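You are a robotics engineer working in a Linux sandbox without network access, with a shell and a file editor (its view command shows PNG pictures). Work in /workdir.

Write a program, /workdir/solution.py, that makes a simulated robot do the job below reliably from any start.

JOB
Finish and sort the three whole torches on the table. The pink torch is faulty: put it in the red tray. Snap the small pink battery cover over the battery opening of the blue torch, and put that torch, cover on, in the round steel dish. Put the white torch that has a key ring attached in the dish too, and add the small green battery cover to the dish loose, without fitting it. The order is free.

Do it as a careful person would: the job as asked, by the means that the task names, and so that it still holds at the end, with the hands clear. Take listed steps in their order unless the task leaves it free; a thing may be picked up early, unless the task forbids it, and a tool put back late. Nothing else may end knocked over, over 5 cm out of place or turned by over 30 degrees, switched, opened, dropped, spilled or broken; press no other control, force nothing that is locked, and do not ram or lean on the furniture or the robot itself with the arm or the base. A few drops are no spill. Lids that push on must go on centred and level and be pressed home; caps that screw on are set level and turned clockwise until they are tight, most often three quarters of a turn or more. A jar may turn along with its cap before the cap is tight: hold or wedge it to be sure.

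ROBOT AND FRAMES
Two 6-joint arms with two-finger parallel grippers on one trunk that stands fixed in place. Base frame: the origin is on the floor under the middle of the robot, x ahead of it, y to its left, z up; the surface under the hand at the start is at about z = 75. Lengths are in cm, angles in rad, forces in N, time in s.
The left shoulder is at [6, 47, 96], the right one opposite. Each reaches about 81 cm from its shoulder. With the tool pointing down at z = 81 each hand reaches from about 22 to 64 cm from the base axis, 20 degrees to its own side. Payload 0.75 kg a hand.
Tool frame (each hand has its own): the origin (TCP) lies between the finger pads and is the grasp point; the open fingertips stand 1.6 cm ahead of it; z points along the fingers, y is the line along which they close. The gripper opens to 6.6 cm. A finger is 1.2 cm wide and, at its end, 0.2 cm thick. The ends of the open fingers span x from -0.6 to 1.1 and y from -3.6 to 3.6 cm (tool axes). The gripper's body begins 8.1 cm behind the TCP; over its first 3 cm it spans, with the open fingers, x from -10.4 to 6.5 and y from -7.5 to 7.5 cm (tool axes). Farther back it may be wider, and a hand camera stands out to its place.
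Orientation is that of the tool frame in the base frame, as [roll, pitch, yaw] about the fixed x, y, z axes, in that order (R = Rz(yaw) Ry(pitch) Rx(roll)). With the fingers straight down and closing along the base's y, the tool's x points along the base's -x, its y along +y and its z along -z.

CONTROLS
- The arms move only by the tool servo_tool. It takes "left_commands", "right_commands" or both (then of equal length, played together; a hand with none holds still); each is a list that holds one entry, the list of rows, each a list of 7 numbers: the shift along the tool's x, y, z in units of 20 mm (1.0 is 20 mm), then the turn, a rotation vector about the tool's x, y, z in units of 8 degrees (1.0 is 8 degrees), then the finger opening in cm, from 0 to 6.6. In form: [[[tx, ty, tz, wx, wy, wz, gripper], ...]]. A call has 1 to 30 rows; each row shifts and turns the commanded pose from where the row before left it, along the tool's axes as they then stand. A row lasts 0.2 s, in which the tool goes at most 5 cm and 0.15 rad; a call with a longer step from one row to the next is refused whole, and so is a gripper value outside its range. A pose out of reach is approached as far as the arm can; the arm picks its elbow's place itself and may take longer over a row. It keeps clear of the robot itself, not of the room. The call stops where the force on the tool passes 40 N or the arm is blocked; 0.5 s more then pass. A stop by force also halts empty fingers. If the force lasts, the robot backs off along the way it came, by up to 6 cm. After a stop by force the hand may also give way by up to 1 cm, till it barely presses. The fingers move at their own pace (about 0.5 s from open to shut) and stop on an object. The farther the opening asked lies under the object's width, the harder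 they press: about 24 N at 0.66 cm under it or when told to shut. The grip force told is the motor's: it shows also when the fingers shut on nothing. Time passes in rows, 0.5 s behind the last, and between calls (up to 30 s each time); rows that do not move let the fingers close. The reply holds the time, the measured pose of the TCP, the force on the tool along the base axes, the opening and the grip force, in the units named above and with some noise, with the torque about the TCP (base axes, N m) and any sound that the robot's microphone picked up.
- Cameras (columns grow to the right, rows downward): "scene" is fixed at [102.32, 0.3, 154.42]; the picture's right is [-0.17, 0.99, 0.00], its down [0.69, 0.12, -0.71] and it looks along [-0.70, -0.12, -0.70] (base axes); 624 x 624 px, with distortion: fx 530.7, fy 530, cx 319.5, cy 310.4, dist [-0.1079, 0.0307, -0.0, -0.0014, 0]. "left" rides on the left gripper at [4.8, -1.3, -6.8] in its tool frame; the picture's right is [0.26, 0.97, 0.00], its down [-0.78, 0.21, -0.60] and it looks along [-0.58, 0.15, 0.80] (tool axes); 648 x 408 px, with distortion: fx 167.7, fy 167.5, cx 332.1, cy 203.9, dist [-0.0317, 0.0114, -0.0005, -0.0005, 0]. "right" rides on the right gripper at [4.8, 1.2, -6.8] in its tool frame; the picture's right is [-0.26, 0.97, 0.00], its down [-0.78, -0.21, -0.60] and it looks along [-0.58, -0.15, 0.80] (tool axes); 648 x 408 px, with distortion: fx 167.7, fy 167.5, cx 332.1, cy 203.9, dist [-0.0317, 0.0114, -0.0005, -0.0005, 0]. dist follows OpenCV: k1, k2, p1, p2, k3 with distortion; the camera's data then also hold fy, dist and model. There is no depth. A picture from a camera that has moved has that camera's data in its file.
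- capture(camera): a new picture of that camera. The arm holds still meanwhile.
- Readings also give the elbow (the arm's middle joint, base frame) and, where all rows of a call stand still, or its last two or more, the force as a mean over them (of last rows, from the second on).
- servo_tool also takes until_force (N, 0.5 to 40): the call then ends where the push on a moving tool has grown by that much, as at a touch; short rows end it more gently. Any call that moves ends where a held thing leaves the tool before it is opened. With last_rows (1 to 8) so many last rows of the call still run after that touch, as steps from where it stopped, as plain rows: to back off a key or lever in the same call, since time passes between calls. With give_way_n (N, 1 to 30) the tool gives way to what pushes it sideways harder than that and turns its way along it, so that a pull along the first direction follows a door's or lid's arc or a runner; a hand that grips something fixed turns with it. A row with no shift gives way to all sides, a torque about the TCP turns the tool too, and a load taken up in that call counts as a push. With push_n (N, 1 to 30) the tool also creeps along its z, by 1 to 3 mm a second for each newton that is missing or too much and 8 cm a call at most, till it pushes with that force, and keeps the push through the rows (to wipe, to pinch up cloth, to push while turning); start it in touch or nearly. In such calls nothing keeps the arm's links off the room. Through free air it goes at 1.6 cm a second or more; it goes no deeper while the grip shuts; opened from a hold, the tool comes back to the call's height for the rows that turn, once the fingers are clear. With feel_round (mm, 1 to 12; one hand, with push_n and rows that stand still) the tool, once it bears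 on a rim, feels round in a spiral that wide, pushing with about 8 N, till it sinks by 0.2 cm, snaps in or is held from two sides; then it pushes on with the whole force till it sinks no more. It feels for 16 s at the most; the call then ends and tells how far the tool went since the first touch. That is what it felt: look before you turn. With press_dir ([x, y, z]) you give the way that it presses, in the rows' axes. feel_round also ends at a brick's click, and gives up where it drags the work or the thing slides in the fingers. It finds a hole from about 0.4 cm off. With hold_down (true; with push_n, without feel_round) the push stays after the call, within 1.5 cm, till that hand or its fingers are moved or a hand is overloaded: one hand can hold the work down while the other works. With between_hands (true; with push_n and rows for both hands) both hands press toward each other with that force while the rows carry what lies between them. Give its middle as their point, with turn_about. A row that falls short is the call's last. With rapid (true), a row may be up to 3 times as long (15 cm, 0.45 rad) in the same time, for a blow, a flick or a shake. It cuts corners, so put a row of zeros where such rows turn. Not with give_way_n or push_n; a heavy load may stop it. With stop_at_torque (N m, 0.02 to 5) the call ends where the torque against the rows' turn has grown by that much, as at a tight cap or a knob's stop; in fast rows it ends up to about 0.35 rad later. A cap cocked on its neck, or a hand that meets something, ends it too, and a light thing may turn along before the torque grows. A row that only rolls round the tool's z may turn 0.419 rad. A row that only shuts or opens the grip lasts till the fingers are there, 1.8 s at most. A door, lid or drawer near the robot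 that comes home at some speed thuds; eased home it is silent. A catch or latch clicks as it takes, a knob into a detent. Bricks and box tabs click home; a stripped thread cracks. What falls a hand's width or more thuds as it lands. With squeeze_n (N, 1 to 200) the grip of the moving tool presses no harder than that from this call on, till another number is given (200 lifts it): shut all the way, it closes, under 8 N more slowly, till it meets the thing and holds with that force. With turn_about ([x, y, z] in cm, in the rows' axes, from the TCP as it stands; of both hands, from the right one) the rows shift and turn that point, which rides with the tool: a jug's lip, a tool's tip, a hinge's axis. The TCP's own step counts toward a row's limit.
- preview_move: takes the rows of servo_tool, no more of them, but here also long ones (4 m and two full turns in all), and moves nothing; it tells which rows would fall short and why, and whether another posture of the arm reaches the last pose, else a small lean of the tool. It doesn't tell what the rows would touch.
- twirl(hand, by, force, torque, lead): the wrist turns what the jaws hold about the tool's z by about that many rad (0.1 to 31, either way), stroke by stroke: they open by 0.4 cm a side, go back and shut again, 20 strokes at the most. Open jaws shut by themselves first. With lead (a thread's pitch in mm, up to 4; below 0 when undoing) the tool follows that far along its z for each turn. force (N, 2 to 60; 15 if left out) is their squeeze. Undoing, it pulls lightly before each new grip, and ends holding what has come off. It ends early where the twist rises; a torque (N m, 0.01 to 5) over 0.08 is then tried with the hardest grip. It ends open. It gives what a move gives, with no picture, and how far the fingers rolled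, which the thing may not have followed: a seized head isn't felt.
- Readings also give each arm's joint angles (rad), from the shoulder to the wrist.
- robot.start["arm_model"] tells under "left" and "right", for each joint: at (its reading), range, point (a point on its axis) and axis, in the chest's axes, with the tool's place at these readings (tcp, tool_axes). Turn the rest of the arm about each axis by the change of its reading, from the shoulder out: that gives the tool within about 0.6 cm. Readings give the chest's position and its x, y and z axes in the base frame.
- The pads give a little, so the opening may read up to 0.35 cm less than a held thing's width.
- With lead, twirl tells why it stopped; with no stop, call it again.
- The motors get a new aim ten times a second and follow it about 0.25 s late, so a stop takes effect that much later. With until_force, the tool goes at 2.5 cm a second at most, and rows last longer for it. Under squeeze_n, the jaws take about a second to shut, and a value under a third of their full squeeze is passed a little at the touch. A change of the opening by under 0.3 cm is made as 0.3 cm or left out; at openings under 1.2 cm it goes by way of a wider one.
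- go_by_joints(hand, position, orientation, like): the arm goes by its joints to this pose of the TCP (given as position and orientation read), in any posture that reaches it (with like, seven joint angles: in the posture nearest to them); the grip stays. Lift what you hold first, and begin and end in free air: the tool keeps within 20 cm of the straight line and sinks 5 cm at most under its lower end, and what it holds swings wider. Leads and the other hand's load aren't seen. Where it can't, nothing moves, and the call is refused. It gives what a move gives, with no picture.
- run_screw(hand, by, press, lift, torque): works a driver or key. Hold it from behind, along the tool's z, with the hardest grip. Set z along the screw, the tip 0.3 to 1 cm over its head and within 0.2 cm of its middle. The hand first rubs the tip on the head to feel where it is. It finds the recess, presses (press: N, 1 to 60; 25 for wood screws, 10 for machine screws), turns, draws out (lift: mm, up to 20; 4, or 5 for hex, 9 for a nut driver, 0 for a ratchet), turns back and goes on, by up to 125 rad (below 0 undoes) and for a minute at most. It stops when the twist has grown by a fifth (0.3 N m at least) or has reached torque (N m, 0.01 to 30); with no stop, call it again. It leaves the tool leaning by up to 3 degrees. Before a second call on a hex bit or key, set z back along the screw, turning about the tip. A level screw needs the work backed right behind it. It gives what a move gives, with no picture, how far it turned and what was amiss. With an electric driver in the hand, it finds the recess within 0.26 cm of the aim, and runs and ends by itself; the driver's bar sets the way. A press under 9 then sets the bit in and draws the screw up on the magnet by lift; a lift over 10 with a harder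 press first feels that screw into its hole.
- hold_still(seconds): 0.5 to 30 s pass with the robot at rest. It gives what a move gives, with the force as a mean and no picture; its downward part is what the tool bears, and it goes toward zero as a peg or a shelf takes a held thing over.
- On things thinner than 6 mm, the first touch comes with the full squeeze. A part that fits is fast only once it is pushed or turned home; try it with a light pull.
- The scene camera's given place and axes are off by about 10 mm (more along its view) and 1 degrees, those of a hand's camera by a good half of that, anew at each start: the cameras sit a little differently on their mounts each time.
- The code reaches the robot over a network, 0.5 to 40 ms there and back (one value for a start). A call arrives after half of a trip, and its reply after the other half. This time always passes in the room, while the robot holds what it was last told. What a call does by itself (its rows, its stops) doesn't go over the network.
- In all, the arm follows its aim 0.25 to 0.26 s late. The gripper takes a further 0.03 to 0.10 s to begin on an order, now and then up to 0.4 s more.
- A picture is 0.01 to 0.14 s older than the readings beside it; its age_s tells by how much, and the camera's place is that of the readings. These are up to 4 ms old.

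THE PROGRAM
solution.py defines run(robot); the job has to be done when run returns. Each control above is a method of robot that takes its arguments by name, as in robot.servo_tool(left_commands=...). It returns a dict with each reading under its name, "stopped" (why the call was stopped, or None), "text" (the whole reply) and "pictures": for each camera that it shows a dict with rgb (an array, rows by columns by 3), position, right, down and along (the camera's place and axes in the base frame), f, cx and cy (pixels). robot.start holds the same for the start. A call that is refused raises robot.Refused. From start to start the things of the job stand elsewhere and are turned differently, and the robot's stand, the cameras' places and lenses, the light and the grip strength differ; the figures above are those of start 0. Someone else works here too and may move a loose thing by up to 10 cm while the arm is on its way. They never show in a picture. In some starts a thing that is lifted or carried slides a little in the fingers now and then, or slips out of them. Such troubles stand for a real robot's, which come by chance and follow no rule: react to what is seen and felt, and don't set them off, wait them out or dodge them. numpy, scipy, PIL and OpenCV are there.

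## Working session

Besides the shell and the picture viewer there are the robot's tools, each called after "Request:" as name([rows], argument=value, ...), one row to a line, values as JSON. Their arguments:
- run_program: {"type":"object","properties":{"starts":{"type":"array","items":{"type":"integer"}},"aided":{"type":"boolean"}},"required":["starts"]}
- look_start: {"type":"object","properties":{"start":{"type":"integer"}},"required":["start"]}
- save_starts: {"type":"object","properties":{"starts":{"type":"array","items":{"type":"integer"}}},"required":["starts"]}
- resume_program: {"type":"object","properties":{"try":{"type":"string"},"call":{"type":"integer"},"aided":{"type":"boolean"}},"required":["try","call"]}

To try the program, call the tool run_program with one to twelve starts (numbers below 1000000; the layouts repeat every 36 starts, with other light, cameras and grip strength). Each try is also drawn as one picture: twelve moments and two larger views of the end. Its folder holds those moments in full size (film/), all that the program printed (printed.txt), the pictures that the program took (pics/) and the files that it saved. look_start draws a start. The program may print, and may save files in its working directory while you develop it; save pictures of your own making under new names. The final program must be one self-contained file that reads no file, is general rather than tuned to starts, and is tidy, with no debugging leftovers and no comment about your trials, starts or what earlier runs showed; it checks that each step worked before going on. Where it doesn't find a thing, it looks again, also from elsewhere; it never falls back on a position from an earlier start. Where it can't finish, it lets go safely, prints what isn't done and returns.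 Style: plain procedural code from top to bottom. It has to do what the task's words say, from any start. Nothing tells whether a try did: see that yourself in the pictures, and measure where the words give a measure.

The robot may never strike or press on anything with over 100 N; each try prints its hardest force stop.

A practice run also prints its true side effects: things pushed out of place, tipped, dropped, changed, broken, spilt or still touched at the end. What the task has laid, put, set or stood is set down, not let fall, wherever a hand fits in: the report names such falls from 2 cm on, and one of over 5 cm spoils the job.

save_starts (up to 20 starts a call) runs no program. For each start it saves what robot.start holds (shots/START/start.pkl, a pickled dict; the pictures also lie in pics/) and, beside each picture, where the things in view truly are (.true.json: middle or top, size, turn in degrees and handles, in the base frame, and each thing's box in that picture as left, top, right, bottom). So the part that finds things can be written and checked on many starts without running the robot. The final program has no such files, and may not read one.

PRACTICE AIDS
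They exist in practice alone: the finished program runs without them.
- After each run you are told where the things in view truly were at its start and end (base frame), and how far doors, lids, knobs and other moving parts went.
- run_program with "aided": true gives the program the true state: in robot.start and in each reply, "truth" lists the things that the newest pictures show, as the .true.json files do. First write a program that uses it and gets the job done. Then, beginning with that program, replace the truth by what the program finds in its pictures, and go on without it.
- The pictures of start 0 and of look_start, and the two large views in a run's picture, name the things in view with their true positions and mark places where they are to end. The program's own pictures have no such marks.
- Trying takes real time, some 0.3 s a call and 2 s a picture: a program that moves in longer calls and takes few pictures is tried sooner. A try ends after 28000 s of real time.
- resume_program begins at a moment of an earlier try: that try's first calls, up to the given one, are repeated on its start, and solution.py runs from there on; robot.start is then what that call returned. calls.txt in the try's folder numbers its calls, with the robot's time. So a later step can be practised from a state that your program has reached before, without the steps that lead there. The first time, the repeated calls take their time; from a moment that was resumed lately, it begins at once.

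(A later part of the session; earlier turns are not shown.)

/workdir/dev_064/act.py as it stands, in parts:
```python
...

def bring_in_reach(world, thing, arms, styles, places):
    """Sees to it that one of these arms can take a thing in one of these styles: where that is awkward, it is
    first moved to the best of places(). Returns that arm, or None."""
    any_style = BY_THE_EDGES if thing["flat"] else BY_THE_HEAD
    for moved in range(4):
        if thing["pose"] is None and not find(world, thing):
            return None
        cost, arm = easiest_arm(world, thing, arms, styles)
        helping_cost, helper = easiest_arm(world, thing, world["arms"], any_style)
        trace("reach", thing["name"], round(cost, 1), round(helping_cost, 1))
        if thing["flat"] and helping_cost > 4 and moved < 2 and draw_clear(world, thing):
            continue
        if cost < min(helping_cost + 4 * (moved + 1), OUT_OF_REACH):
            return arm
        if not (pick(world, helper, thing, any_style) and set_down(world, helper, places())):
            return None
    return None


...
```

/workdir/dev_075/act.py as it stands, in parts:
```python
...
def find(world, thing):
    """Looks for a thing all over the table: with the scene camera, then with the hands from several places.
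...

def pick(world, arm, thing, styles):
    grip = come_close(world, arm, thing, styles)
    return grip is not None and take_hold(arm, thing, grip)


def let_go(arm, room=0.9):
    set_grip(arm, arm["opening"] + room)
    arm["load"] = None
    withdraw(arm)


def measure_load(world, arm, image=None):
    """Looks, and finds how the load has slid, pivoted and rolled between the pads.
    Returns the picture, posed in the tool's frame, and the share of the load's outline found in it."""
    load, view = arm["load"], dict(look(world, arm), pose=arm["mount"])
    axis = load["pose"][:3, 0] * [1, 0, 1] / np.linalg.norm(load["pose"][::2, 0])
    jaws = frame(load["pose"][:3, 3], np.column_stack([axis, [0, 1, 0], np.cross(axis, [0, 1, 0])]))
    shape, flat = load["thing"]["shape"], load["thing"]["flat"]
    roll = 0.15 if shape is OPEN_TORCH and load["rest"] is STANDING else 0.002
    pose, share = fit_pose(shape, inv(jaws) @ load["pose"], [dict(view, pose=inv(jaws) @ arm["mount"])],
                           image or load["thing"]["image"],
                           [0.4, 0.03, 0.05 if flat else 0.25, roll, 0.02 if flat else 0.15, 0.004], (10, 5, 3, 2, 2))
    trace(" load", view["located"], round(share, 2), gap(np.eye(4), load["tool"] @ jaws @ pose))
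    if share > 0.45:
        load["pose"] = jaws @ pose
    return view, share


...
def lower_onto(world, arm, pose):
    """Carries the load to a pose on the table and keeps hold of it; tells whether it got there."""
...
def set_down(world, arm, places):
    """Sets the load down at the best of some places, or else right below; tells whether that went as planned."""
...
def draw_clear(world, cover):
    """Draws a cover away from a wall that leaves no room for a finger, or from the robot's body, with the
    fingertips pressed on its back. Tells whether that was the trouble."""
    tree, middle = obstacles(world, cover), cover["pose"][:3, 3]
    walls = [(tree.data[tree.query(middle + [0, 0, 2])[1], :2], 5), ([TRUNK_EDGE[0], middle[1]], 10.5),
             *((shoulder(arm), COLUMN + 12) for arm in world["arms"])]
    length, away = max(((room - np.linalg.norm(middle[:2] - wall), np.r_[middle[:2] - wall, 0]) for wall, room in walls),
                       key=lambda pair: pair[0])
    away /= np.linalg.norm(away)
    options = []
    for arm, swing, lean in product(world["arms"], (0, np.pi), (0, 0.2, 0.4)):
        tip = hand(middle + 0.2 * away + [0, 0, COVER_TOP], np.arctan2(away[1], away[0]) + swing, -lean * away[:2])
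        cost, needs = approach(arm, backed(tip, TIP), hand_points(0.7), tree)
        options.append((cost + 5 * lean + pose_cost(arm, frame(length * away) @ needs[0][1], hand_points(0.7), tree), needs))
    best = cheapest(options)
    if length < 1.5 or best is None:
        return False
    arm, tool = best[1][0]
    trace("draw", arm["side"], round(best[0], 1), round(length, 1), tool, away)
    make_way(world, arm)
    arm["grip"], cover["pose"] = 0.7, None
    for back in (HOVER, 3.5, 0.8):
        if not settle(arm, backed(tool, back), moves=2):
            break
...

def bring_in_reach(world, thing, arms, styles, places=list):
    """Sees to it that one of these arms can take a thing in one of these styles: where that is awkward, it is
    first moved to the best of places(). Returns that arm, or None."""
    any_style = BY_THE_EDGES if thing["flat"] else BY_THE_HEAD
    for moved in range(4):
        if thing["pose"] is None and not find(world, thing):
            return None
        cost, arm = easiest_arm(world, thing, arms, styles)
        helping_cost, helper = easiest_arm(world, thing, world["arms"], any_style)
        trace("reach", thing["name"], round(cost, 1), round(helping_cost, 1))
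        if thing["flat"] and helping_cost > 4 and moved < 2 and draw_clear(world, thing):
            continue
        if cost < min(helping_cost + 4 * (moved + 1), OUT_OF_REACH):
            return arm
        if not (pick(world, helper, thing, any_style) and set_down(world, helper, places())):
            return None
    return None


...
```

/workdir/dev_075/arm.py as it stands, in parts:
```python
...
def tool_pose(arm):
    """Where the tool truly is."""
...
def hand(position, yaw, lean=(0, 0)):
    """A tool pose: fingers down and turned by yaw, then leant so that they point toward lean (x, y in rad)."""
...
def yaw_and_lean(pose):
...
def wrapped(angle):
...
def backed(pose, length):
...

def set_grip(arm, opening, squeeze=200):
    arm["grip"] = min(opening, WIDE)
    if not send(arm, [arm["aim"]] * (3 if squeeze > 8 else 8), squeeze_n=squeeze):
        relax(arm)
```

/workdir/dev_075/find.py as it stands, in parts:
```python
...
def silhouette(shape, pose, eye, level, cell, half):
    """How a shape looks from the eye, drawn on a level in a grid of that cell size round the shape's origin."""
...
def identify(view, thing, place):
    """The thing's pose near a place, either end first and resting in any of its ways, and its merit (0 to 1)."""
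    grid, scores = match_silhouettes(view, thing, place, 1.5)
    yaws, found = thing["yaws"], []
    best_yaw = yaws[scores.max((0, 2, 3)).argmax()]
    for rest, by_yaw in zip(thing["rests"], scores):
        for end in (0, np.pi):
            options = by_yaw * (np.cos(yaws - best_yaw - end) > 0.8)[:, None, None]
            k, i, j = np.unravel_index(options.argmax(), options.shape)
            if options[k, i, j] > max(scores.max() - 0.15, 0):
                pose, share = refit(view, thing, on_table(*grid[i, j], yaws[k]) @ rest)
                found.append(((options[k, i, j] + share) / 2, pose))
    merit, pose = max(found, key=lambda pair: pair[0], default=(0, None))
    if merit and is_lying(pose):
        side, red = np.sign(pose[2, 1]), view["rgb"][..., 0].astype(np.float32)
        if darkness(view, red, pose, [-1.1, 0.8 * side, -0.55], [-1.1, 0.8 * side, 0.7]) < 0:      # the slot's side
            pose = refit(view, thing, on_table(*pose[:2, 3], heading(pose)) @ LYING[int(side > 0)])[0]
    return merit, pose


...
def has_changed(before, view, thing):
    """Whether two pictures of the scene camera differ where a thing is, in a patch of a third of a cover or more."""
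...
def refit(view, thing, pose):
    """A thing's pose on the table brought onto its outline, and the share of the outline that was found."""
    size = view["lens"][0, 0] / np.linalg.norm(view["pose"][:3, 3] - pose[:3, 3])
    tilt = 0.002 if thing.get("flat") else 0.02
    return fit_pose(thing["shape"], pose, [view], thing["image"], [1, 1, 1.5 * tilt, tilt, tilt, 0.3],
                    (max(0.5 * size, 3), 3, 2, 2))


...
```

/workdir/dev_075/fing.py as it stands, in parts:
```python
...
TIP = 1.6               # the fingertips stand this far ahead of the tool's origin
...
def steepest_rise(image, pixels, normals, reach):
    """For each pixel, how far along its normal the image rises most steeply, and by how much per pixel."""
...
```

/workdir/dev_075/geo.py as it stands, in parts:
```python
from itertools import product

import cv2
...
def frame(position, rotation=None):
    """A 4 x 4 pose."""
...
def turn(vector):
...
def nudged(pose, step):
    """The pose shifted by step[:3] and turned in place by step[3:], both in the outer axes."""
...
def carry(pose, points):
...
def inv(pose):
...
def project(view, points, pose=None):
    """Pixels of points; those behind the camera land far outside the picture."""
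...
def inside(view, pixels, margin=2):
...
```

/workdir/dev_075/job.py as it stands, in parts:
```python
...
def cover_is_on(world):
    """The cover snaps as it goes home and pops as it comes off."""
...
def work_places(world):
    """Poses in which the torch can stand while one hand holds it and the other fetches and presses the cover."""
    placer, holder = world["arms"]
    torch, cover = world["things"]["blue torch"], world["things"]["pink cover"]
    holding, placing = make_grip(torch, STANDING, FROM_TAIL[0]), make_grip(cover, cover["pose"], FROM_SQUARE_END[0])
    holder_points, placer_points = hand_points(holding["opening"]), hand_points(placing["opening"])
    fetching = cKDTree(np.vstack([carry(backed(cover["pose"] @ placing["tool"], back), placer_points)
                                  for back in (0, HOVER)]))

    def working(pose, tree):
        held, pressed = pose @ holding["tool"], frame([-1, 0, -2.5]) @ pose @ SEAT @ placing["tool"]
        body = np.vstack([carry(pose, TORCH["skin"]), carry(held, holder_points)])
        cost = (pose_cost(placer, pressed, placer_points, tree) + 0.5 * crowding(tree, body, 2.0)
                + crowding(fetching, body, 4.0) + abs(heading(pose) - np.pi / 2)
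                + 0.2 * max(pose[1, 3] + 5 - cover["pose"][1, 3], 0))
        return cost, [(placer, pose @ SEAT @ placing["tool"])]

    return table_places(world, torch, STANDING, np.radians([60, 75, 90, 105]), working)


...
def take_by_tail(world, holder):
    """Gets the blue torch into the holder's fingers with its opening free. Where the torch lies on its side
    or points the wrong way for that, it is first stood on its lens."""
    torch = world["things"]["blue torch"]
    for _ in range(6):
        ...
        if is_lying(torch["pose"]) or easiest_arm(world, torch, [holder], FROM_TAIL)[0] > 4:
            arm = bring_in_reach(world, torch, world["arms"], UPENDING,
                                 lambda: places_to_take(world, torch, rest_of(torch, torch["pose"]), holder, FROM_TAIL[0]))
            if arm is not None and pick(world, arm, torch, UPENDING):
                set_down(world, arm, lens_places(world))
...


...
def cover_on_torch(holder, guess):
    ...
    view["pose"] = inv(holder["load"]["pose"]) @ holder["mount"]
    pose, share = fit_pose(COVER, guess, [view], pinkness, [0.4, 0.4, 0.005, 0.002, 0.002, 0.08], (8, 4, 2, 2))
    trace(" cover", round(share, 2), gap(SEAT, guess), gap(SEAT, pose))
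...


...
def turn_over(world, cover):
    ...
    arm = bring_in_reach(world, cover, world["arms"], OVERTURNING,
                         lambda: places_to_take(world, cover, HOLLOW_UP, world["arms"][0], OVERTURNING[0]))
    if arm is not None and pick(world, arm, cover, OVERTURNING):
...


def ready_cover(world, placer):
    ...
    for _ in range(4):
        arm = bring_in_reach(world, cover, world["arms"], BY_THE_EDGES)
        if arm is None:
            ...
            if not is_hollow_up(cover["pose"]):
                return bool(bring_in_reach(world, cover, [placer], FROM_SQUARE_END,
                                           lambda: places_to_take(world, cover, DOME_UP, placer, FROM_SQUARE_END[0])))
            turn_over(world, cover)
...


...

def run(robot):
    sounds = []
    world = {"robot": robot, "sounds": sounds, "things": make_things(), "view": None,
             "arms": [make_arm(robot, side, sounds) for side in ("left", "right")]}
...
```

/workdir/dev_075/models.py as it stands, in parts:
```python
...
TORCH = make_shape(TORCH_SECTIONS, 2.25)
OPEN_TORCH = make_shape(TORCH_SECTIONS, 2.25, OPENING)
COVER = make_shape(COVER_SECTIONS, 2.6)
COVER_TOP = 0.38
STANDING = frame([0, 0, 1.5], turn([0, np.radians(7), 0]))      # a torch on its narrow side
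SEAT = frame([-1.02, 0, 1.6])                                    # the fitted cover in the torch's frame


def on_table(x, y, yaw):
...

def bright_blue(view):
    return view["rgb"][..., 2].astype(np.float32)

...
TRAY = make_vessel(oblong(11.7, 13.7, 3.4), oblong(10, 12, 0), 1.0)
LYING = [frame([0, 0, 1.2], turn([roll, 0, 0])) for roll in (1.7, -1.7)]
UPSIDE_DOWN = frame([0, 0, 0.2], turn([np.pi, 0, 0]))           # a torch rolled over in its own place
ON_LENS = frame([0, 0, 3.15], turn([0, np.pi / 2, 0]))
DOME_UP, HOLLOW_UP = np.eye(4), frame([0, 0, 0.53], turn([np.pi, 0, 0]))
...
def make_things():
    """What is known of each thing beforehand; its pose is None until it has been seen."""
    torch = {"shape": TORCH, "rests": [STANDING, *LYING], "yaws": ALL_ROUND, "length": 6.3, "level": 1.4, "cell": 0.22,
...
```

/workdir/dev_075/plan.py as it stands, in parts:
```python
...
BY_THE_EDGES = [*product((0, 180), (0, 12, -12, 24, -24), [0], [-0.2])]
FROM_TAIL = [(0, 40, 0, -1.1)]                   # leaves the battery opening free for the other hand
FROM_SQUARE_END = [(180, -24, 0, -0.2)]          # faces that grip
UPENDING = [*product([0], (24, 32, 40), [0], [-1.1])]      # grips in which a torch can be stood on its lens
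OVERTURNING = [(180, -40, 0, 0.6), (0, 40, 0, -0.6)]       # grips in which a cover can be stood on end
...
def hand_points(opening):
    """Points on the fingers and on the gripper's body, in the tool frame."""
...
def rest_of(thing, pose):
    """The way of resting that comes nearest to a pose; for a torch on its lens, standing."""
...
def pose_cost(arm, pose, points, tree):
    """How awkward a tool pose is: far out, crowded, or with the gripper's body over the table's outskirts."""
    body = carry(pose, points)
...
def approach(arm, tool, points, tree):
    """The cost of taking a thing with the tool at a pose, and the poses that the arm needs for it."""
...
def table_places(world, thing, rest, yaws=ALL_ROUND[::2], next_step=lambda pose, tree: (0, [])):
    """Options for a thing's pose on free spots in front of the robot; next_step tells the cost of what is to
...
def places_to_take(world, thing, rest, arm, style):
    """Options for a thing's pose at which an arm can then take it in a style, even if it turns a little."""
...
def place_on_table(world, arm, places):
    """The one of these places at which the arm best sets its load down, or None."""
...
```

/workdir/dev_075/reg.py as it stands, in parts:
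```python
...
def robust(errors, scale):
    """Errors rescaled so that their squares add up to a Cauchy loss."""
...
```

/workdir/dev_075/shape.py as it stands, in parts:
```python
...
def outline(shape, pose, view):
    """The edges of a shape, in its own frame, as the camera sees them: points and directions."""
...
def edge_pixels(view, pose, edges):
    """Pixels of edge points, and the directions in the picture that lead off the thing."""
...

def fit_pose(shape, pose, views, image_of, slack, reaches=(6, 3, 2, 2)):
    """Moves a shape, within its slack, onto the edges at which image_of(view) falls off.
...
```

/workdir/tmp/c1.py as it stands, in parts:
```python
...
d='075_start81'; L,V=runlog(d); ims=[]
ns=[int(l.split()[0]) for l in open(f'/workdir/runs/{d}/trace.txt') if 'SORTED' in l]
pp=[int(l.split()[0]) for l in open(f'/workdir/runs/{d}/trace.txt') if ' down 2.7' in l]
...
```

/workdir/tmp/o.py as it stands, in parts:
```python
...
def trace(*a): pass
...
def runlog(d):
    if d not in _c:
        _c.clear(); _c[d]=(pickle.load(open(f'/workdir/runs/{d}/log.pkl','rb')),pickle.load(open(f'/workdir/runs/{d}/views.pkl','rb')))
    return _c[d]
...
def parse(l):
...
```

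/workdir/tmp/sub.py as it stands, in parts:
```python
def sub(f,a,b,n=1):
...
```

View /workdir/tmp/m.png

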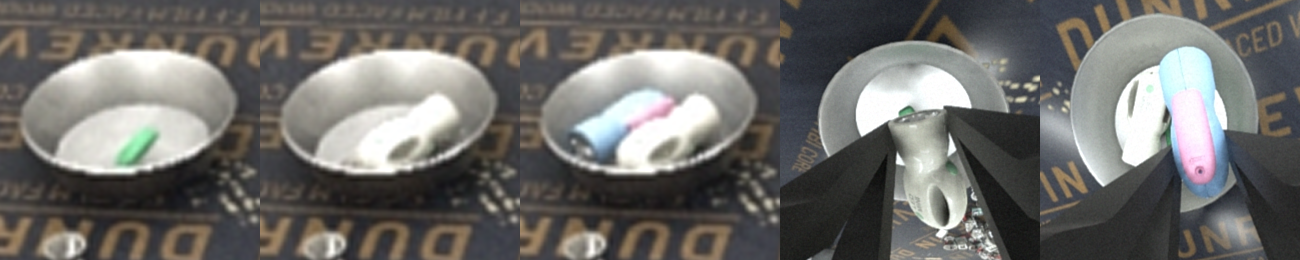

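```bash
cd /workdir/tmp; cat > h1.py <<'E'
from o import *
import os
out={}
for f in sorted(glob.glob('/workdir/runs/0[67]*/trace.txt')):
    d=f.split('/')[-2]
    if not os.path.exists(f.replace('trace.txt','views.pkl')) or d<'067' or d[:3] in('068','069','072'): continue
    ls=open(f).read().split('\n'); V=pickle.load(open(f.replace('trace.txt','views.pkl'),'rb'))['views']
    for i,l in enumerate(ls):
        if 'put in' in l and '<' in l:
            n0=int(l.split()[0]); n=next((k for k in sorted(V) if k>n0),None)
            if n and n-n0<5 and V[n]['load'] is not None:
                t=V[n]['pose']@inv(V[n]['mount']); sh=COVER if 'cover' in l else TORCH
                out.setdefault(l.split()[3],[]).append(carry(t@V[n]['load'],sh['skin'])[:,2].min()-75)
for k,v in out.items(): print(k,len(v),np.percentile(v,[0,10,50,90,100]).round(2))
E
python h1.py; cd ..; cat dev/reg.py dev/fing.py
```

```text
pink 37 [4.12 4.37 4.79 5.31 6.41]
green 34 [3.22 3.93 4.26 4.55 4.71]
white 35 [3.51 3.87 4.56 4.97 5.28]
blue 38 [2.84 3.67 4.31 5.04 5.3 ]


# ---------------------------------------------------------------- locating cameras by the table's print

def print_of(view):
    """The warm print of the table against its cool ground; glare and grey things cancel out."""
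    if "print" not in view:
        rgb = view["rgb"].astype(np.float32)
        view["print"] = cv2.GaussianBlur(np.clip(rgb[..., 0] - rgb[..., 2], -30, 110), (0, 0), 0.6)
    return view["print"]


def top_view(view, grid):
    """The print seen from straight above, and the size (cm) of a pixel there: infinite where unseen."""
    pixels = project(view, grid)
    cell = grid[1, 0, 0] - grid[0, 0, 0]
    du, dv = np.gradient(pixels[..., 0], cell), np.gradient(pixels[..., 1], cell)
    area = np.abs(du[0] * dv[1] - du[1] * dv[0])
    spread = np.sqrt(du[0] ** 2 + du[1] ** 2 + dv[0] ** 2 + dv[1] ** 2)
    coarse = spread / np.maximum(area, 1e-6)
    image = sample(print_of(view), pixels)
    return image - cv2.GaussianBlur(image, (0, 0), 1.5 / cell), np.where(inside(view, pixels), coarse, np.inf)


def match_views(view, other, search):
    """Pixel pairs that show the same bit of table in both views, looked for within `search` cm."""
    height = min(view["pose"][2, 3], other["pose"][2, 3]) - TABLE
    cell = float(np.clip(height / 130, 0.08, 0.2))
    lower = view if view["pose"][2, 3] < other["pose"][2, 3] else other
    middle = lower["pose"][:2, 3] + 0.4 * height * lower["pose"][:2, 2]
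    count = int(2 * min(2.0 * height, 45) / cell)
    grid = level_grid(middle - count * cell / 2, (count, count), cell, TABLE)
    image, coarse = top_view(view, grid)
    other_image, other_coarse = top_view(other, grid)
    half, reach = 16, int(search / cell) + 2
    window = np.ones((2 * half + 1, 2 * half + 1), np.uint8)
    usable = cv2.erode((np.maximum(coarse, other_coarse) < 0.6).astype(np.uint8), window)
    here, there = [], []
    for i in range(half + reach, count - half - reach, 18):
        for j in range(half + reach, count - half - reach, 18):
            patch = image[i - half:i + half + 1, j - half:j + half + 1]
            if not usable[i, j] or patch.std() < 5:
                continue
            wide = half + reach
            score = cv2.matchTemplate(other_image[i - wide:i + wide + 1, j - wide:j + wide + 1], patch,
                                      cv2.TM_CCOEFF_NORMED)
            a, b = np.unravel_index(score.argmax(), score.shape)
            if score[a, b] < 0.65 or not (0 < a < 2 * reach and 0 < b < 2 * reach):
                continue
            peak = score[a - 1:a + 2, b - 1:b + 2].astype(float)
            mixed = (peak[0, 0] + peak[2, 2] - peak[0, 2] - peak[2, 0]) / 4
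            bend = -np.array([[peak[0, 1] + peak[2, 1] - 2 * peak[1, 1], mixed],
                              [mixed, peak[1, 0] + peak[1, 2] - 2 * peak[1, 1]]])
            weak, strong = np.linalg.eigvalsh(bend)
            if weak < 0.1 * strong or weak <= 0:
                continue
            fine = np.linalg.solve(bend, [(peak[2, 1] - peak[0, 1]) / 2, (peak[1, 2] - peak[1, 0]) / 2])
            here.append(grid[i, j])
            there.append(grid[i, j] + cell * np.array([a - reach + fine[0], b - reach + fine[1], 0]))
    if not here:
        return np.zeros((0, 2)), np.zeros((0, 2))
    return project(view, np.array(here)), project(other, np.array(there))


def transfer_errors(view, pose, other_pose, pixels, other_rays):
    """How far (px) table points seen by another camera land from their matches in the view."""
    return project(view, on_level(other_pose, other_rays, TABLE), pose) - pixels


def robust(errors, scale):
    """Errors rescaled so that their squares add up to a Cauchy loss."""
    size2 = (errors ** 2).sum(-1, keepdims=True) / scale ** 2 + 1e-9
    return (errors / scale * np.sqrt(np.log1p(size2) / size2)).ravel()


def locate(view, others, search):
    """Refines the view's pose against views already located; returns how many matches agree with it."""
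    agreeing = 0
    for reach, scale in ((search, 3.0), (min(search, 1.0), 1.0), (0.3, 0.5)):
        pixels, points = [], []
        for other in others:
            here, there = match_views(view, other, reach)
            if len(here):
                pixels.append(here)
                points.append(on_level(other["pose"], rays(other, there), TABLE))
        if sum(map(len, pixels)) < 10:
            return 0
        pixels, points = np.vstack(pixels), np.vstack(points)
        start, first = view["pose"], np.zeros(6)
        if reach > 1.0:
            found, spin, shift, _ = cv2.solvePnPRansac(points, pixels, view["lens"], view["dist"],
                                                       iterationsCount=1000, reprojectionError=3.0,
                                                       flags=cv2.SOLVEPNP_SQPNP)
            if found:
                first = gap(start, inv(frame(shift.ravel(), turn(spin.ravel()))))
            if np.linalg.norm(first[:3]) > 6 or np.linalg.norm(first[3:]) > 0.25:
                first = np.zeros(6)

        def misfit(step):
            errors = project(view, points, nudged(start, step)) - pixels
            return np.r_[robust(errors, scale), step[:3] / 2, step[3:] / 0.1]

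        view["pose"] = nudged(start, least_squares(misfit, first, x_scale=[1, 1, 1, .05, .05, .05], method="lm").x)
        agreeing = int((np.linalg.norm(project(view, points) - pixels, axis=1) < 1.0).sum())
    return agreeing


def adjust(views, slack):
    """Refines all poses together, so that the table comes out level; slack holds each view's
    likely distance from its given pose (cm and rad)."""
    pairs = []
    for i, view in enumerate(views):
        for j in range(i):
            here, there = match_views(view, views[j], 0.4)
            if len(here) >= 10:
                pairs.append((i, j, here, there, rays(view, here), rays(views[j], there)))
    for _ in range(8):
        normal, slope = np.zeros((6 * len(views),) * 2), np.zeros(6 * len(views))
        for i, view in enumerate(views):
            weight = np.repeat(slack[i], 3) ** -2.0
            normal[6 * i:6 * i + 6, 6 * i:6 * i + 6] += np.diag(weight)
            slope[6 * i:6 * i + 6] += weight * gap(view["given"], view["pose"])
        for i, j, here, there, rays_here, rays_there in pairs:
            def errors(step):
                one, two = nudged(views[i]["pose"], step[:6]), nudged(views[j]["pose"], step[6:])
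                forth = transfer_errors(views[i], one, two, here, rays_there)
                back = transfer_errors(views[j], two, one, there, rays_here)
                return forth, back

            forth, back = errors(np.zeros(12))
            coarser = ((forth ** 2).sum(1) < (back ** 2).sum(1))[:, None]
            now = np.where(coarser, forth, back)
            weight = np.repeat(1 / (0.3 ** 2 + (now ** 2).sum(1)), 2) / 4
            jacobian = np.array([(np.where(coarser, *errors(step)) - now).ravel() / 1e-5
                                 for step in np.eye(12) * 1e-5]).T
            index = np.r_[6 * i:6 * i + 6, 6 * j:6 * j + 6]
            normal[np.ix_(index, index)] += jacobian.T @ (weight[:, None] * jacobian)
            slope[index] += jacobian.T @ (weight * now.ravel())
        for view, step in zip(views, np.linalg.solve(normal, -slope).reshape(-1, 6)):
            view["pose"] = nudged(view["pose"], step)
    return pairs


# ---------------------------------------------------------------- where a hand camera sits on its gripper

# Outline of the finger on the tool's +y side with the jaws shut, as its camera sees it: up the outer
# edge to the tip, across the tip's end, and down the far edge of the pad (tool frame, cm).
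FINGER_OUTLINE = np.array([[0.947, 1.365, -1.0], [0.507, 0.043, 1.6], [-0.507, 0.017, 1.6], [-2.12, 0.445, -3.0]])
TIP = 1.6               # the fingertips stand this far ahead of the tool's origin


def finger_edges(opening):
    """Points along both fingers' outlines, a second point a little further along each, and the finger's side."""
    points, onward, sides = [], [], []
    for side in (-1, 1):
        corners = (FINGER_OUTLINE + [0, opening / 2, 0]) * [1, side, 1]
        for first, second, count in zip(corners, corners[1:], (16, 6, 16)):
            for part in np.linspace(0.22, 0.85, count):
                points.append(first + part * (second - first))
                onward.append(first + (part + 0.01) * (second - first))
                sides.append(side)
    return np.array(points), np.array(onward), np.array(sides)


def edge_normals(view, pose, edges):
    """Pixels of the finger edges, and the directions in the picture that lead off the fingers."""
    pixels = project(view, edges[0], pose)
    along = project(view, edges[1], pose) - pixels
    along /= np.linalg.norm(along, axis=1, keepdims=True)
    return pixels, np.c_[-along[:, 1], along[:, 0]] * edges[2][:, None]


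def steepest_rise(image, pixels, normals, reach):
    """For each pixel, how far along its normal the image rises most steeply, and by how much per pixel."""
    offsets = np.arange(-reach - 2, reach + 2.01, 0.25)
    profiles = sample(image, pixels[:, None] + normals[:, None] * offsets[:, None])
    slopes = gaussian_filter1d(profiles, 3, axis=1, order=1, mode="nearest")[:, 7:-7] * 4
    best, rows = slopes[:, 1:-1].argmax(1) + 1, np.arange(len(pixels))
    before, peak, after = (slopes[rows, best + shift] for shift in (-1, 0, 1))
    fine = np.clip((after - before) / np.maximum(2 * (2 * peak - before - after), 1e-6), -1, 1)
    return offsets[7:-7][best] + 0.25 * fine, peak


def fit_mount(shots, given):
    """The camera's pose in the tool frame from (view, opening) pairs that show the dark fingers against
    something lighter, and the share of their edges that it explains."""
    images = [view["rgb"].astype(np.float32).mean(2) for view, _ in shots]
    edges = [finger_edges(opening) for _, opening in shots]
    span = np.arange(-2.55, 2.56, 0.17)
    shifts = np.stack(np.meshgrid(span, span[6:-6], span), -1).reshape(-1, 3)
    contrast = np.zeros(len(shifts))
    for (view, _), image, edge in zip(shots, images, edges):
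        normals = edge_normals(view, given, edge)[1][::2]
        pixels = project(view, edge[0][::2] - shifts[:, None], given)
        soft = cv2.GaussianBlur(np.clip(image, 40, 160), (0, 0), 2.5)
        contrast += (sample(soft, pixels + 3 * normals) - sample(soft, pixels - 3 * normals)).sum(1)
    mount = nudged(given, np.r_[shifts[contrast.argmax()], 0, 0, 0])
    for reach in (6, 3, 2):
        found = []
        for (view, _), image, edge in zip(shots, images, edges):
            pixels, normals = edge_normals(view, mount, edge)
            offsets, strength = steepest_rise(image, pixels, normals, reach)
            found.append((view, edge[0], pixels + normals * offsets[:, None], normals, strength > 4))

        def misses(step):
            return np.concatenate([(((project(view, points, nudged(given, step)) - seen) * normals).sum(1)
                                    + step[6])[clear] for view, points, seen, normals, clear in found])

        step = least_squares(lambda step: np.r_[robust(misses(step)[:, None], 0.4), step[3:6] / 0.004, step[6] / 0.2],
                             np.r_[gap(given, mount), 0], x_scale=[1, 1, 1, .05, .05, .05, 5]).x
        mount = nudged(given, step)
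    return mount, (np.abs(misses(step)) < 0.8).sum() / sum(len(edge[0]) for edge in edges)
```

```bash
cd /workdir/tmp; cat > ed.py <<'E'
from sub import sub
import re
sub('act.py','''    for arm, swing, lean in product(world["arms"], (0, np.pi), (0, 0.2, 0.4)):
        tip = hand(middle + 0.2 * away + [0, 0, COVER_TOP], np.arctan2(away[1], away[0]) + swing, -lean * away[:2])
        cost, needs = approach(arm, backed(tip, TIP), hand_points(0.7), tree)
        options.append((cost + 5 * lean + pose_cost(arm, frame(length * away) @ needs[0][1], hand_points(0.7), tree), needs))
''','''    for arm, swing, lean in product(world["arms"], (0, np.pi), (0, 0.2, 0.4)):
        tip = middle + (-0.5 if lean else 0.2) * away + [0, 0, COVER_TOP]          # leaning tips bear on one edge
        tool = backed(hand(tip, np.arctan2(away[1], away[0]) + swing, -lean * away[:2]), TIP)
        cost, needs = approach(arm, tool, points, tree)
        options.append((cost + pose_cost(arm, frame(length * away) @ tool, points, tree) + 10 * lean, needs))
''')
sub('act.py','''    away /= np.linalg.norm(away)
    options = []
''','''    away, points, options = away / np.linalg.norm(away), hand_points(0.7), []
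''')
sub('act.py','''    length, away = max(((room - np.linalg.norm(middle[:2] - wall), np.r_[middle[:2] - wall, 0]) for wall, room in walls),
                       key=lambda pair: pair[0])
''','''    length, away = max(((room - np.linalg.norm(middle[:2] - wall), np.r_[middle[:2] - wall, 0])
                        for wall, room in walls), key=lambda pair: pair[0])
''')
sub('reg.py','''            view["pose"] = nudged(view["pose"], step)
    return pairs
''','''            view["pose"] = nudged(view["pose"], step)
''')
s=open('/workdir/dev/shape.py').read()
a=s.index('def fit_pose')
s=s[:a]+'''def fit_pose(shape, pose, view, image_of, slack, reaches=(6, 3, 2, 2)):
    """Moves a shape, within its slack, onto the edges at which image_of(view) falls off.
    Returns the pose and the share of the outline that was found."""
    start, step, slack, image = pose, np.zeros(6), np.array(slack, float), -image_of(view)
    for reach in reaches:
        edges = outline(shape, pose, view)
        pixels, normals = edge_pixels(view, pose, edges)
        offsets, strength = steepest_rise(image, pixels, normals, reach)
        clear = (strength > 7) & inside(view, pixels, 3)
        points, seen, normals = edges[clear, :3], (pixels + normals * offsets[:, None])[clear], normals[clear]

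        def misses(step):
            return ((project(view, carry(nudged(start, step), points)) - seen) * normals).sum(1)

        step = least_squares(lambda step: np.r_[robust(misses(step)[:, None], 0.2 * reach) / 2, step / slack],
                             step, x_scale=[1, 1, 1, .3, .3, .3], method="lm").x
        pose = nudged(start, step)
    return pose, (np.abs(misses(step)) < 0.8).sum() / max(len(edges), 1)
'''
open('/workdir/dev/shape.py','w').write(s)
sub('find.py','pose, [view], thing["image"]','pose, view, thing["image"]')
sub('job.py','fit_pose(COVER, guess, [view], pinkness','fit_pose(COVER, guess, view, pinkness')
sub('act.py','[dict(view, pose=inv(jaws) @ arm["mount"])],','dict(view, pose=inv(jaws) @ arm["mount"]),')
E
python ed.py; cd ..; grep -n "fit_pose(" dev/{find,job,act,see,plan}.py | cut -c1-150
cat > final.sh <<'E'
#!/bin/bash
cd /workdir/dev; cat geo.py kin.py arm.py reg.py fing.py shape.py models.py col.py find.py see.py plan.py act.py job.py | grep -v -E '^\s*trace\(|# trace$' > ${1:-../solution.py}; cd ..; python -m py_compile ${1:-solution.py}
E
chmod +x final.sh; ./final.sh /workdir/tmp/fin.py; wc tmp/fin.py; awk 'length>120{print FNR": "length": "$0}' tmp/fin.py; grep -n -i -E "trace|LOG|save|SKIP|print\(" tmp/fin.py; python -m pyflakes tmp/fin.py 2>&1 | head; python - <<'E'
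import ast,re
s=open('/workdir/tmp/fin.py').read(); t=ast.parse(s)
for n in t.body:
    names=[n.name] if isinstance(n,ast.FunctionDef) else [x.id for g in getattr(n,'targets',[]) for x in ast.walk(g) if isinstance(x,ast.Name)]
    for k in names:
        if len(re.findall(r'\b'+k+r'\b',s))<2: print('unused',k)
    if isinstance(n,ast.FunctionDef):
        st={x.id for x in ast.walk(n) if isinstance(x,ast.Name) and isinstance(x.ctx,ast.Store)}|{a.arg for a in n.args.args}
        ld={x.id for x in ast.walk(n) if isinstance(x,ast.Name) and isinstance(x.ctx,ast.Load)}
        if st-ld-{'_'}: print(n.name,'unused locals',st-ld)
for k in set(re.findall(r'"([a-z ]+)"[:\]]',s)):
    if len(re.findall('"'+k+'"',s))+len(re.findall(r'\b'+k+'=',s))<2: print('key',k,end='; ')
E
```

```text
dev/find.py:94:    return fit_pose(thing["shape"], pose, view, thing["image"], [1, 1, 1.5 * tilt, tilt, tilt, 0.3],
dev/job.py:74:    pose, share = fit_pose(COVER, guess, view, pinkness, [0.4, 0.4, 0.005, 0.002, 0.002, 0.08], (8, 4, 2, 2))
dev/act.py:190:    pose, share = fit_pose(shape, inv(jaws) @ load["pose"], dict(view, pose=inv(jaws) @ arm["mount"]),
 1773 10923 87313 tmp/fin.py
752: 123:               "blue torch": dict(torch, colour="blue", shape=OPEN_TORCH, image=blueness, rests=[*torch["rests"], ON_LENS]),
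761: 134: HUES = [("white", 240, 241, 239), ("white", 244, 244, 233), ("blue", 198, 228, 246), ("blue", 140, 180, 215), ("pink", 245, 211, 228),
831: 121:             drawn = silhouette(thing["shape"], on_table(*middle[:2], yaw) @ rest, view["pose"][:3, 3], level, cell, half)
1009: 121: GUARDED = [(x * (1 + 0.25 * back), y * (4.9 + 0.17 * back), -back)      # the room that the robot keeps round the fingers
1102: 121:     """The cost of the best of these styles for taking a thing, and that grip. One that was fumbled counts against it."""
1171: 153:             astray = 3 * (pose[:2, 0] @ across) ** 2 + 0.15 * abs(wrapped(yaw + swing - yaw_and_lean(tool_pose(arm))[0])) + 1.5 * max(fall - 0.4, 0) ** 2
1544: 123:                                  lambda: places_to_take(world, torch, rest_of(torch, torch["pose"]), holder, FROM_TAIL[0]))
1558: 122:     if not (take_by_tail(world, holder) and lower_onto(world, holder, place_on_table(world, holder, work_places(world)))):
1603: 128:     touching = frame(carry(torch, [SEAT[0, 3] - 0.2, seen[1, 3] / 2, SEAT[2, 3] + COVER_TOP]) - facing @ [-0.5, 0, TIP], facing)
1713: 123:         arm = bring_in_reach(world, thing, arms, styles, lambda: table_places(world, thing, rest_of(thing, thing["pose"])))
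1728: 123:         if known and not has_changed(before, world["view"], thing) or thing["name"] == "pink cover" and cover_is_on(world):
438:    return (errors / scale * np.sqrt(np.log1p(size2) / size2)).ravel()
790:            misses.append(np.log(np.minimum(expected, 255) / rgb).std(-1) + (expected[..., hue.argmax()] > 380))
1770:        print("Not done: the pink cover is not on the blue torch.")
1773:            print(f"Not done: the {thing['name']} is not in the {vessel['name']}.")
python3.13: No module named pyflakes
work_places unused locals {'holder'}
unused run
key along; key tcp; key chest position; key down; key chest axes; key cx; key point; key cy; key position; 
```

```bash
cd /workdir/tmp; cat > ed.py <<'E'
from sub import sub
sub('geo.py','from itertools import product\n','''"""Finishes and sorts three torches with two arms.

The pink torch goes into the red tray; the green cover, the white torch and the blue torch go into the steel
dish, the blue one after its pink cover has been snapped on.

The arms' readings are millimetres off, so every picture from a hand is located on the table's print, and the
hand's true place is taken from that. Things are found by colour and silhouette and measured by their outline.

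All state is kept in plain dicts:
  world   the robot, its "arms", the "things", the "map" of located pictures and the "sounds" heard so far
  arm     readings, the commanded "aim", what has been learnt about its errors, and its "load"
  thing   shape and colour, its "pose" (None while unknown) and the "vessel" it has been put in
  load    a grip, with the held "thing" and that thing's "pose" in the tool's frame
  view    a picture with its lens and "pose"
Poses are 4 x 4 matrices in the base frame unless told otherwise; lengths are in cm, angles in rad.
"""
from itertools import product
''')
sub('models.py','''              "blue torch": dict(torch, colour="blue", shape=OPEN_TORCH, image=blueness, rests=[*torch["rests"], ON_LENS]),
''','''              "blue torch": dict(torch, colour="blue", shape=OPEN_TORCH, image=blueness,
                                 rests=[STANDING, *LYING, ON_LENS]),
''')
sub('models.py','''def bright_blue(view):''','''# Images in which a thing stands out from what is round it.

def bright_blue(view):''')
sub('models.py','''LYING = [frame''','''
# Ways of resting on the table.
STANDING = frame([0, 0, 1.5], turn([0, np.radians(7), 0]))      # a torch on its narrow side, opening up
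LYING = [frame''')
sub('models.py','''STANDING = frame([0, 0, 1.5], turn([0, np.radians(7), 0]))      # a torch on its narrow side
SEAT = frame([-1.02, 0, 1.6])                                    # the fitted cover in the torch's frame
''','''SEAT = frame([-1.02, 0, 1.6])                                   # the fitted cover in the torch's frame
UPSIDE_DOWN = frame([0, 0, 0.2], turn([np.pi, 0, 0]))           # a torch rolled over in its own frame
''')
sub('models.py','''UPSIDE_DOWN = frame([0, 0, 0.2], turn([np.pi, 0, 0]))           # a torch rolled over in its own place
''','')
sub('models.py','''    """What is known of each thing beforehand; its pose is None until it has been seen."""''','''    """What is known of each thing beforehand: "level" is the height at which its colour is looked for, on a grid
    of that "cell" size, and "merit" the least score of a sighting. Its pose is None until it has been seen."""''')
sub('col.py','''HUES = [("white", 240, 241, 239), ("white", 244, 244, 233), ("blue", 198, 228, 246), ("blue", 140, 180, 215), ("pink", 245, 211, 228),
        ("pink", 215, 160, 185), ("pink", 150, 90, 112), ("green", 140, 224, 166), ("green", 80, 165, 105),
        ("red", 232, 100, 88), ("red", 175, 50, 42), ("other", 240, 230, 192), ("other", 125, 105, 80),
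        ("other", 100, 130, 205), ("other", 100, 170, 50), ("other", 100, 160, 160)]''','''HUES = [("white", 240, 241, 239), ("white", 244, 244, 233), ("blue", 198, 228, 246), ("blue", 140, 180, 215),
        ("pink", 245, 211, 228), ("pink", 215, 160, 185), ("pink", 150, 90, 112),
        ("green", 140, 224, 166), ("green", 80, 165, 105), ("red", 232, 100, 88), ("red", 175, 50, 42),
        ("other", 240, 230, 192), ("other", 125, 105, 80), ("other", 100, 130, 205), ("other", 100, 170, 50),
        ("other", 100, 160, 160)]''')
sub('find.py','''            drawn = silhouette(thing["shape"], on_table(*middle[:2], yaw) @ rest, view["pose"][:3, 3], level, cell, half)
''','''            pose = on_table(*middle[:2], yaw) @ rest
            drawn = silhouette(thing["shape"], pose, view["pose"][:3, 3], level, cell, half)
''')
sub('find.py','''    """The thing's pose near a place, either end first and resting in any of its ways, and its merit (0 to 1)."""''','''    """The merit (0 to 1) and the pose of the thing near a place, either end first and resting in any of its ways.
    Which side of a lying torch is up shows by the dark slot in its flank."""''')
sub('find.py','''0.7]) < 0:      # the slot's side''','''0.7]) < 0:''')
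sub('plan.py','''GUARDED = [(x * (1 + 0.25 * back), y * (4.9 + 0.17 * back), -back)      # the room that the robot keeps round the fingers''','''GUARDED = [(x * (1 + 0.25 * back), y * (4.9 + 0.17 * back), -back)     # what the robot keeps free round the fingers''')
sub('plan.py','''"""The cost of the best of these styles for taking a thing, and that grip. One that was fumbled counts against it."""''','''"""The cost of the best of these styles for taking a thing, and that grip. A fumble counts against a style."""''')
sub('plan.py','''            astray = 3 * (pose[:2, 0] @ across) ** 2 + 0.15 * abs(wrapped(yaw + swing - yaw_and_lean(tool_pose(arm))[0])) + 1.5 * max(fall - 0.4, 0) ** 2
''','''            turning = abs(wrapped(yaw + swing - yaw_and_lean(tool_pose(arm))[0]))
            astray = 3 * (pose[:2, 0] @ across) ** 2 + 0.15 * turning + 1.5 * max(fall - 0.4, 0) ** 2
''')
sub('plan.py','''"""How awkward a tool pose is: far out, crowded, or with the gripper's body over the table's outskirts."""''','''"""How awkward a tool pose is: far out, crowded, near the robot's own body, or with the gripper's body over
    the table's outskirts."""''')
sub('job.py','''    placer, holder = world["arms"]
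    torch, cover = world["things"]["blue torch"], world["things"]["pink cover"]
    holding''','''    placer = world["arms"][0]
    torch, cover = world["things"]["blue torch"], world["things"]["pink cover"]
    holding''')
sub('job.py','''            arm = bring_in_reach(world, torch, world["arms"], UPENDING,
                                 lambda: places_to_take(world, torch, rest_of(torch, torch["pose"]), holder, FROM_TAIL[0]))
''','''            arm = bring_in_reach(world, torch, world["arms"], UPENDING,
                                 lambda rest: places_to_take(world, torch, rest, holder, FROM_TAIL[0]))
''')
sub('job.py','''lambda: places_to_take(world, cover, HOLLOW_UP, world["arms"][0], OVERTURNING[0]))''','''lambda rest: places_to_take(world, cover, rest, world["arms"][0], OVERTURNING[0]))''')
sub('job.py','''                return bool(bring_in_reach(world, cover, [placer], FROM_SQUARE_END,
                                           lambda: places_to_take(world, cover, DOME_UP, placer, FROM_SQUARE_END[0])))''','''                arm = bring_in_reach(world, cover, [placer], FROM_SQUARE_END,
                                     lambda rest: places_to_take(world, cover, rest, placer, FROM_SQUARE_END[0]))
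                return arm is not None''')
sub('job.py','''lambda: table_places(world, thing, rest_of(thing, thing["pose"])))''','''lambda rest: table_places(world, thing, rest))''')
sub('job.py','''arm = bring_in_reach(world, cover, world["arms"], BY_THE_EDGES)''','''arm = bring_in_reach(world, cover, world["arms"], BY_THE_EDGES, lambda rest: table_places(world, cover, rest))''')
sub('act.py','styles, places=list):','styles, places):')
sub('act.py','first moved to the best of places(). Returns','first moved to the best of places(its way of resting). Returns')
sub('act.py','set_down(world, helper, places())','set_down(world, helper, places(helper["load"]["rest"]))')
sub('job.py','''    if not (take_by_tail(world, holder) and lower_onto(world, holder, place_on_table(world, holder, work_places(world)))):
''','''    if not (take_by_tail(world, holder)
            and lower_onto(world, holder, place_on_table(world, holder, work_places(world)))):
''')
sub('job.py','''    touching = frame(carry(torch, [SEAT[0, 3] - 0.2, seen[1, 3] / 2, SEAT[2, 3] + COVER_TOP]) - facing @ [-0.5, 0, TIP], facing)
''','''    crest = carry(torch, [SEAT[0, 3] - 0.2, seen[1, 3] / 2, SEAT[2, 3] + COVER_TOP])
    touching = frame(crest - facing @ [-0.5, 0, TIP], facing)
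''')
sub('job.py','''        if known and not has_changed(before, world["view"], thing) or thing["name"] == "pink cover" and cover_is_on(world):
''','''        fitted = thing["name"] == "pink cover" and cover_is_on(world)
        if fitted or known and not has_changed(before, world["view"], thing):
''')
sub('job.py','''def run(robot):
''','''def run(robot):
    """Gives each thing three tries, and comes back twice to whatever is left undone."""
''')
sub('act.py','''def pick(world, arm, thing, styles):
''','''def pick(world, arm, thing, styles):
    """Takes a thing in the best of these styles; tells whether it is held."""
''')
sub('act.py','''def let_go(arm, room=0.9):
''','''def let_go(arm, room=0.9):
    """Opens the fingers by so much and backs them away."""
''')
sub('arm.py','''def set_grip(arm, opening, squeeze=200):
''','''def set_grip(arm, opening, squeeze=200):
    """Opens or shuts the fingers, with the arm at rest."""
''')
E
python ed.py; cd ..; ./final.sh /workdir/tmp/fin.py;  awk 'length>120{print FNR": "length": "$0}' tmp/fin.py; sed -n '/^# Cross-sections/,/^def make_things/p' tmp/fin.py | tail -n +14 | grep -v '^$' | cut -c1-120 | head -70; grep -n "#" tmp/fin.py | grep -v -- "-----" | cut -c1-150 | sed 's/  */ /g'
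```

```text
COVER_TOP = 0.38
SEAT = frame([-1.02, 0, 1.6])                                   # the fitted cover in the torch's frame
UPSIDE_DOWN = frame([0, 0, 0.2], turn([np.pi, 0, 0]))           # a torch rolled over in its own frame
def on_table(x, y, yaw):
    return frame([x, y, TABLE], turn([0, 0, yaw]))
def heading(pose):
    return np.arctan2(pose[1, 0], pose[0, 0])
def is_on_lens(pose):
    return pose[2, 0] < -0.7
def is_lying(pose):
    return abs(pose[2, 1]) > 0.7
def is_hollow_up(pose):
    return pose[2, 2] < 0
# Images in which a thing stands out from what is round it.
def bright_blue(view):
    return view["rgb"][..., 2].astype(np.float32)
def blueness(view):
    red, _, blue = view["rgb"].astype(np.float32).transpose(2, 0, 1)
    return blue + 1.5 * np.maximum(blue - red, 0)
def pinkness(view):
    return view["rgb"].astype(np.float32) @ np.float32([1.5, -3, 1.5])
def redness(view):
    return view["rgb"].astype(np.float32) @ np.float32([1, -1, 0])
def circle(radius, z):
    return [(radius * np.cos(angle), radius * np.sin(angle), z) for angle in np.arange(36) * np.pi / 18]
def oblong(length, width, z):
    return [(x * length / 2, y * width / 2, z) for x, y in ((1, 1), (-1, 1), (-1, -1), (1, -1))]
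DISH = make_vessel(circle(5.95, 3.3), circle(4.55, 0.1), 0.4)
TRAY = make_vessel(oblong(11.7, 13.7, 3.4), oblong(10, 12, 0), 1.0)
# Ways of resting on the table.
STANDING = frame([0, 0, 1.5], turn([0, np.radians(7), 0]))      # a torch on its narrow side, opening up
LYING = [frame([0, 0, 1.2], turn([roll, 0, 0])) for roll in (1.7, -1.7)]
ON_LENS = frame([0, 0, 3.15], turn([0, np.pi / 2, 0]))
DOME_UP, HOLLOW_UP = np.eye(4), frame([0, 0, 0.53], turn([np.pi, 0, 0]))
TIPPING = [frame([0, 0, 2.0], turn([0, pitch, 0]) @ HOLLOW_UP[:3, :3]) for pitch in (-1.8, 1.8)]     # past upright
ALL_ROUND = np.radians(np.arange(0, 360, 15))
def make_things():
27:TABLE = 75.0 # height of the table top (cm)
166:# The joints are soft and have friction: a joint rests `sag` off its aim, and trails it by `band`
167:# against the way it last went. Both are learnt while moving and taken out of the commands.
168:# `drift` is the step from the pose that is read to where the hand camera shows the tool to be.
171:JOINT_STEP = np.array([0.05, 0.045, 0.06, 0.09, 0.09, 0.13]) # rad in one row
527:# Outline of the finger on the tool's +y side with the jaws shut, as its camera sees it: up the outer
528:# edge to the tip, across the tip's end, and down the far edge of the pad (tool frame, cm).
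530:TIP = 1.6 # the fingertips stand this far ahead of the tool's origin
684:# Cross-sections (x, half width, bottom, top) in cm. A torch's x runs from its tail to its lens and its z
685:# through the battery opening; a cover's x runs from its round end, with the screw hole, to its square end.
698:SEAT = frame([-1.02, 0, 1.6]) # the fitted cover in the torch's frame
699:UPSIDE_DOWN = frame([0, 0, 0.2], turn([np.pi, 0, 0])) # a torch rolled over in its own frame
722:# Images in which a thing stands out from what is round it.
752:# Ways of resting on the table.
753:STANDING = frame([0, 0, 1.5], turn([0, np.radians(7), 0])) # a torch on its narrow side, opening up
757:TIPPING = [frame([0, 0, 2.0], turn([0, pitch, 0]) @ HOLLOW_UP[:3, :3]) for pitch in (-1.8, 1.8)] # past upright
783:GROUND = np.array([56, 57, 63.0]) # the table's dark ground in neutral light
1017:# A grip style is (bearing, pitch, roll, place): the way from the thing's +x in which the hand's camera lies, the
1018:# lean of the fingers toward the thing's +x and toward its +y (all in degrees), and the x at which they take it.
1020:BY_THE_HEAD = [(bearing, pitch, side * roll, place + 0.005 * abs(pitch)) # clear of the torch's button
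1024:FROM_TAIL = [(0, 40, 0, -1.1)] # leaves the battery opening free for the other hand
1025:FROM_SQUARE_END = [(180, -24, 0, -0.2)] # faces that grip
1026:UPENDING = [*product([0], (24, 32, 40), [0], [-1.1])] # grips in which a torch can be stood on its lens
1027:OVERTURNING = [(180, -40, 0, 0.6), (0, 40, 0, -0.6)] # grips in which a cover can be stood on end
1028:HOVER = 9.0 # how far back the hand looks before it takes a thing
1029:CARRY = 4.7 # height of a carried thing's lowest point
1030:FLOOR = 0.4 # height of the vessels' floors
1031:OUT_OF_REACH = 100.0 # the cost of a pose that can't be had
1032:MIDDLE = np.array([32.0, -2.0]) # both arms reach here with ease
1033:TRUNK_EDGE = np.array([17.5, 83.3]) # x and z of the upper front edge of the robot's trunk
1034:COLUMN = 11.0 # radius of the column under a shoulder
1035:GUARDED = [(x * (1 + 0.25 * back), y * (4.9 + 0.17 * back), -back) # what the robot keeps free round the fingers
1310: if begun: # seen from close by, the thing can't be had that way
1357: if through and thing["flat"] and arm["opening"] > grip["width"]: # held back by their friction on the table
1429: load["thing"]["pose"] = None # a torch doesn't keep its balance on its narrow side
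1457: tip = middle + (-0.5 if lean else 0.2) * away + [0, 0, COVER_TOP] # leaning tips bear on one edge
1519: if 0.2 < last_lag < lag - 0.25: # the load has landed on something
1530:# The right hand (the holder) keeps the torch standing on the table and watches; the left one (the placer)
1531:# lays the cover on the opening, lets go of it and presses it home with its shut fingertips.
1581: holder["load"]["pose"] = holder["load"]["pose"] @ UPSIDE_DOWN # the opening isn't on this side
1640: down = jacobian @ (jacobian[2] / [1, 1, 1, 0.3, 0.3, 0.3]) # the step of the aim that pushes straight down
```

```bash
cd /workdir; ./mk.sh; cp -r dev dev_076; cat > tmp/b.sh <<'E'
#!/bin/bash
cd /workdir; for r in runs/$1_*; do echo -n "${r#runs/} "; grep -c "snap" $r/trace.txt | tr '\n' ' '; cat $r/printed.txt | tr '\n' ' '; grep -h -E "!!|lost|draw |SORTED.*False|Error|real time|window -|other side" $r/trace.txt | grep -v snap | sed 's/stopped in row [0-9]* //; s/; the commanded.*//; s/real time.*//; s/<.*//; s/(.* hand): the held thing left the tool/drop/' | cut -c1-70 | tr '\n' '|'; echo; done
E
chmod +x tmp/b.sh
```

```text
(no output)
```

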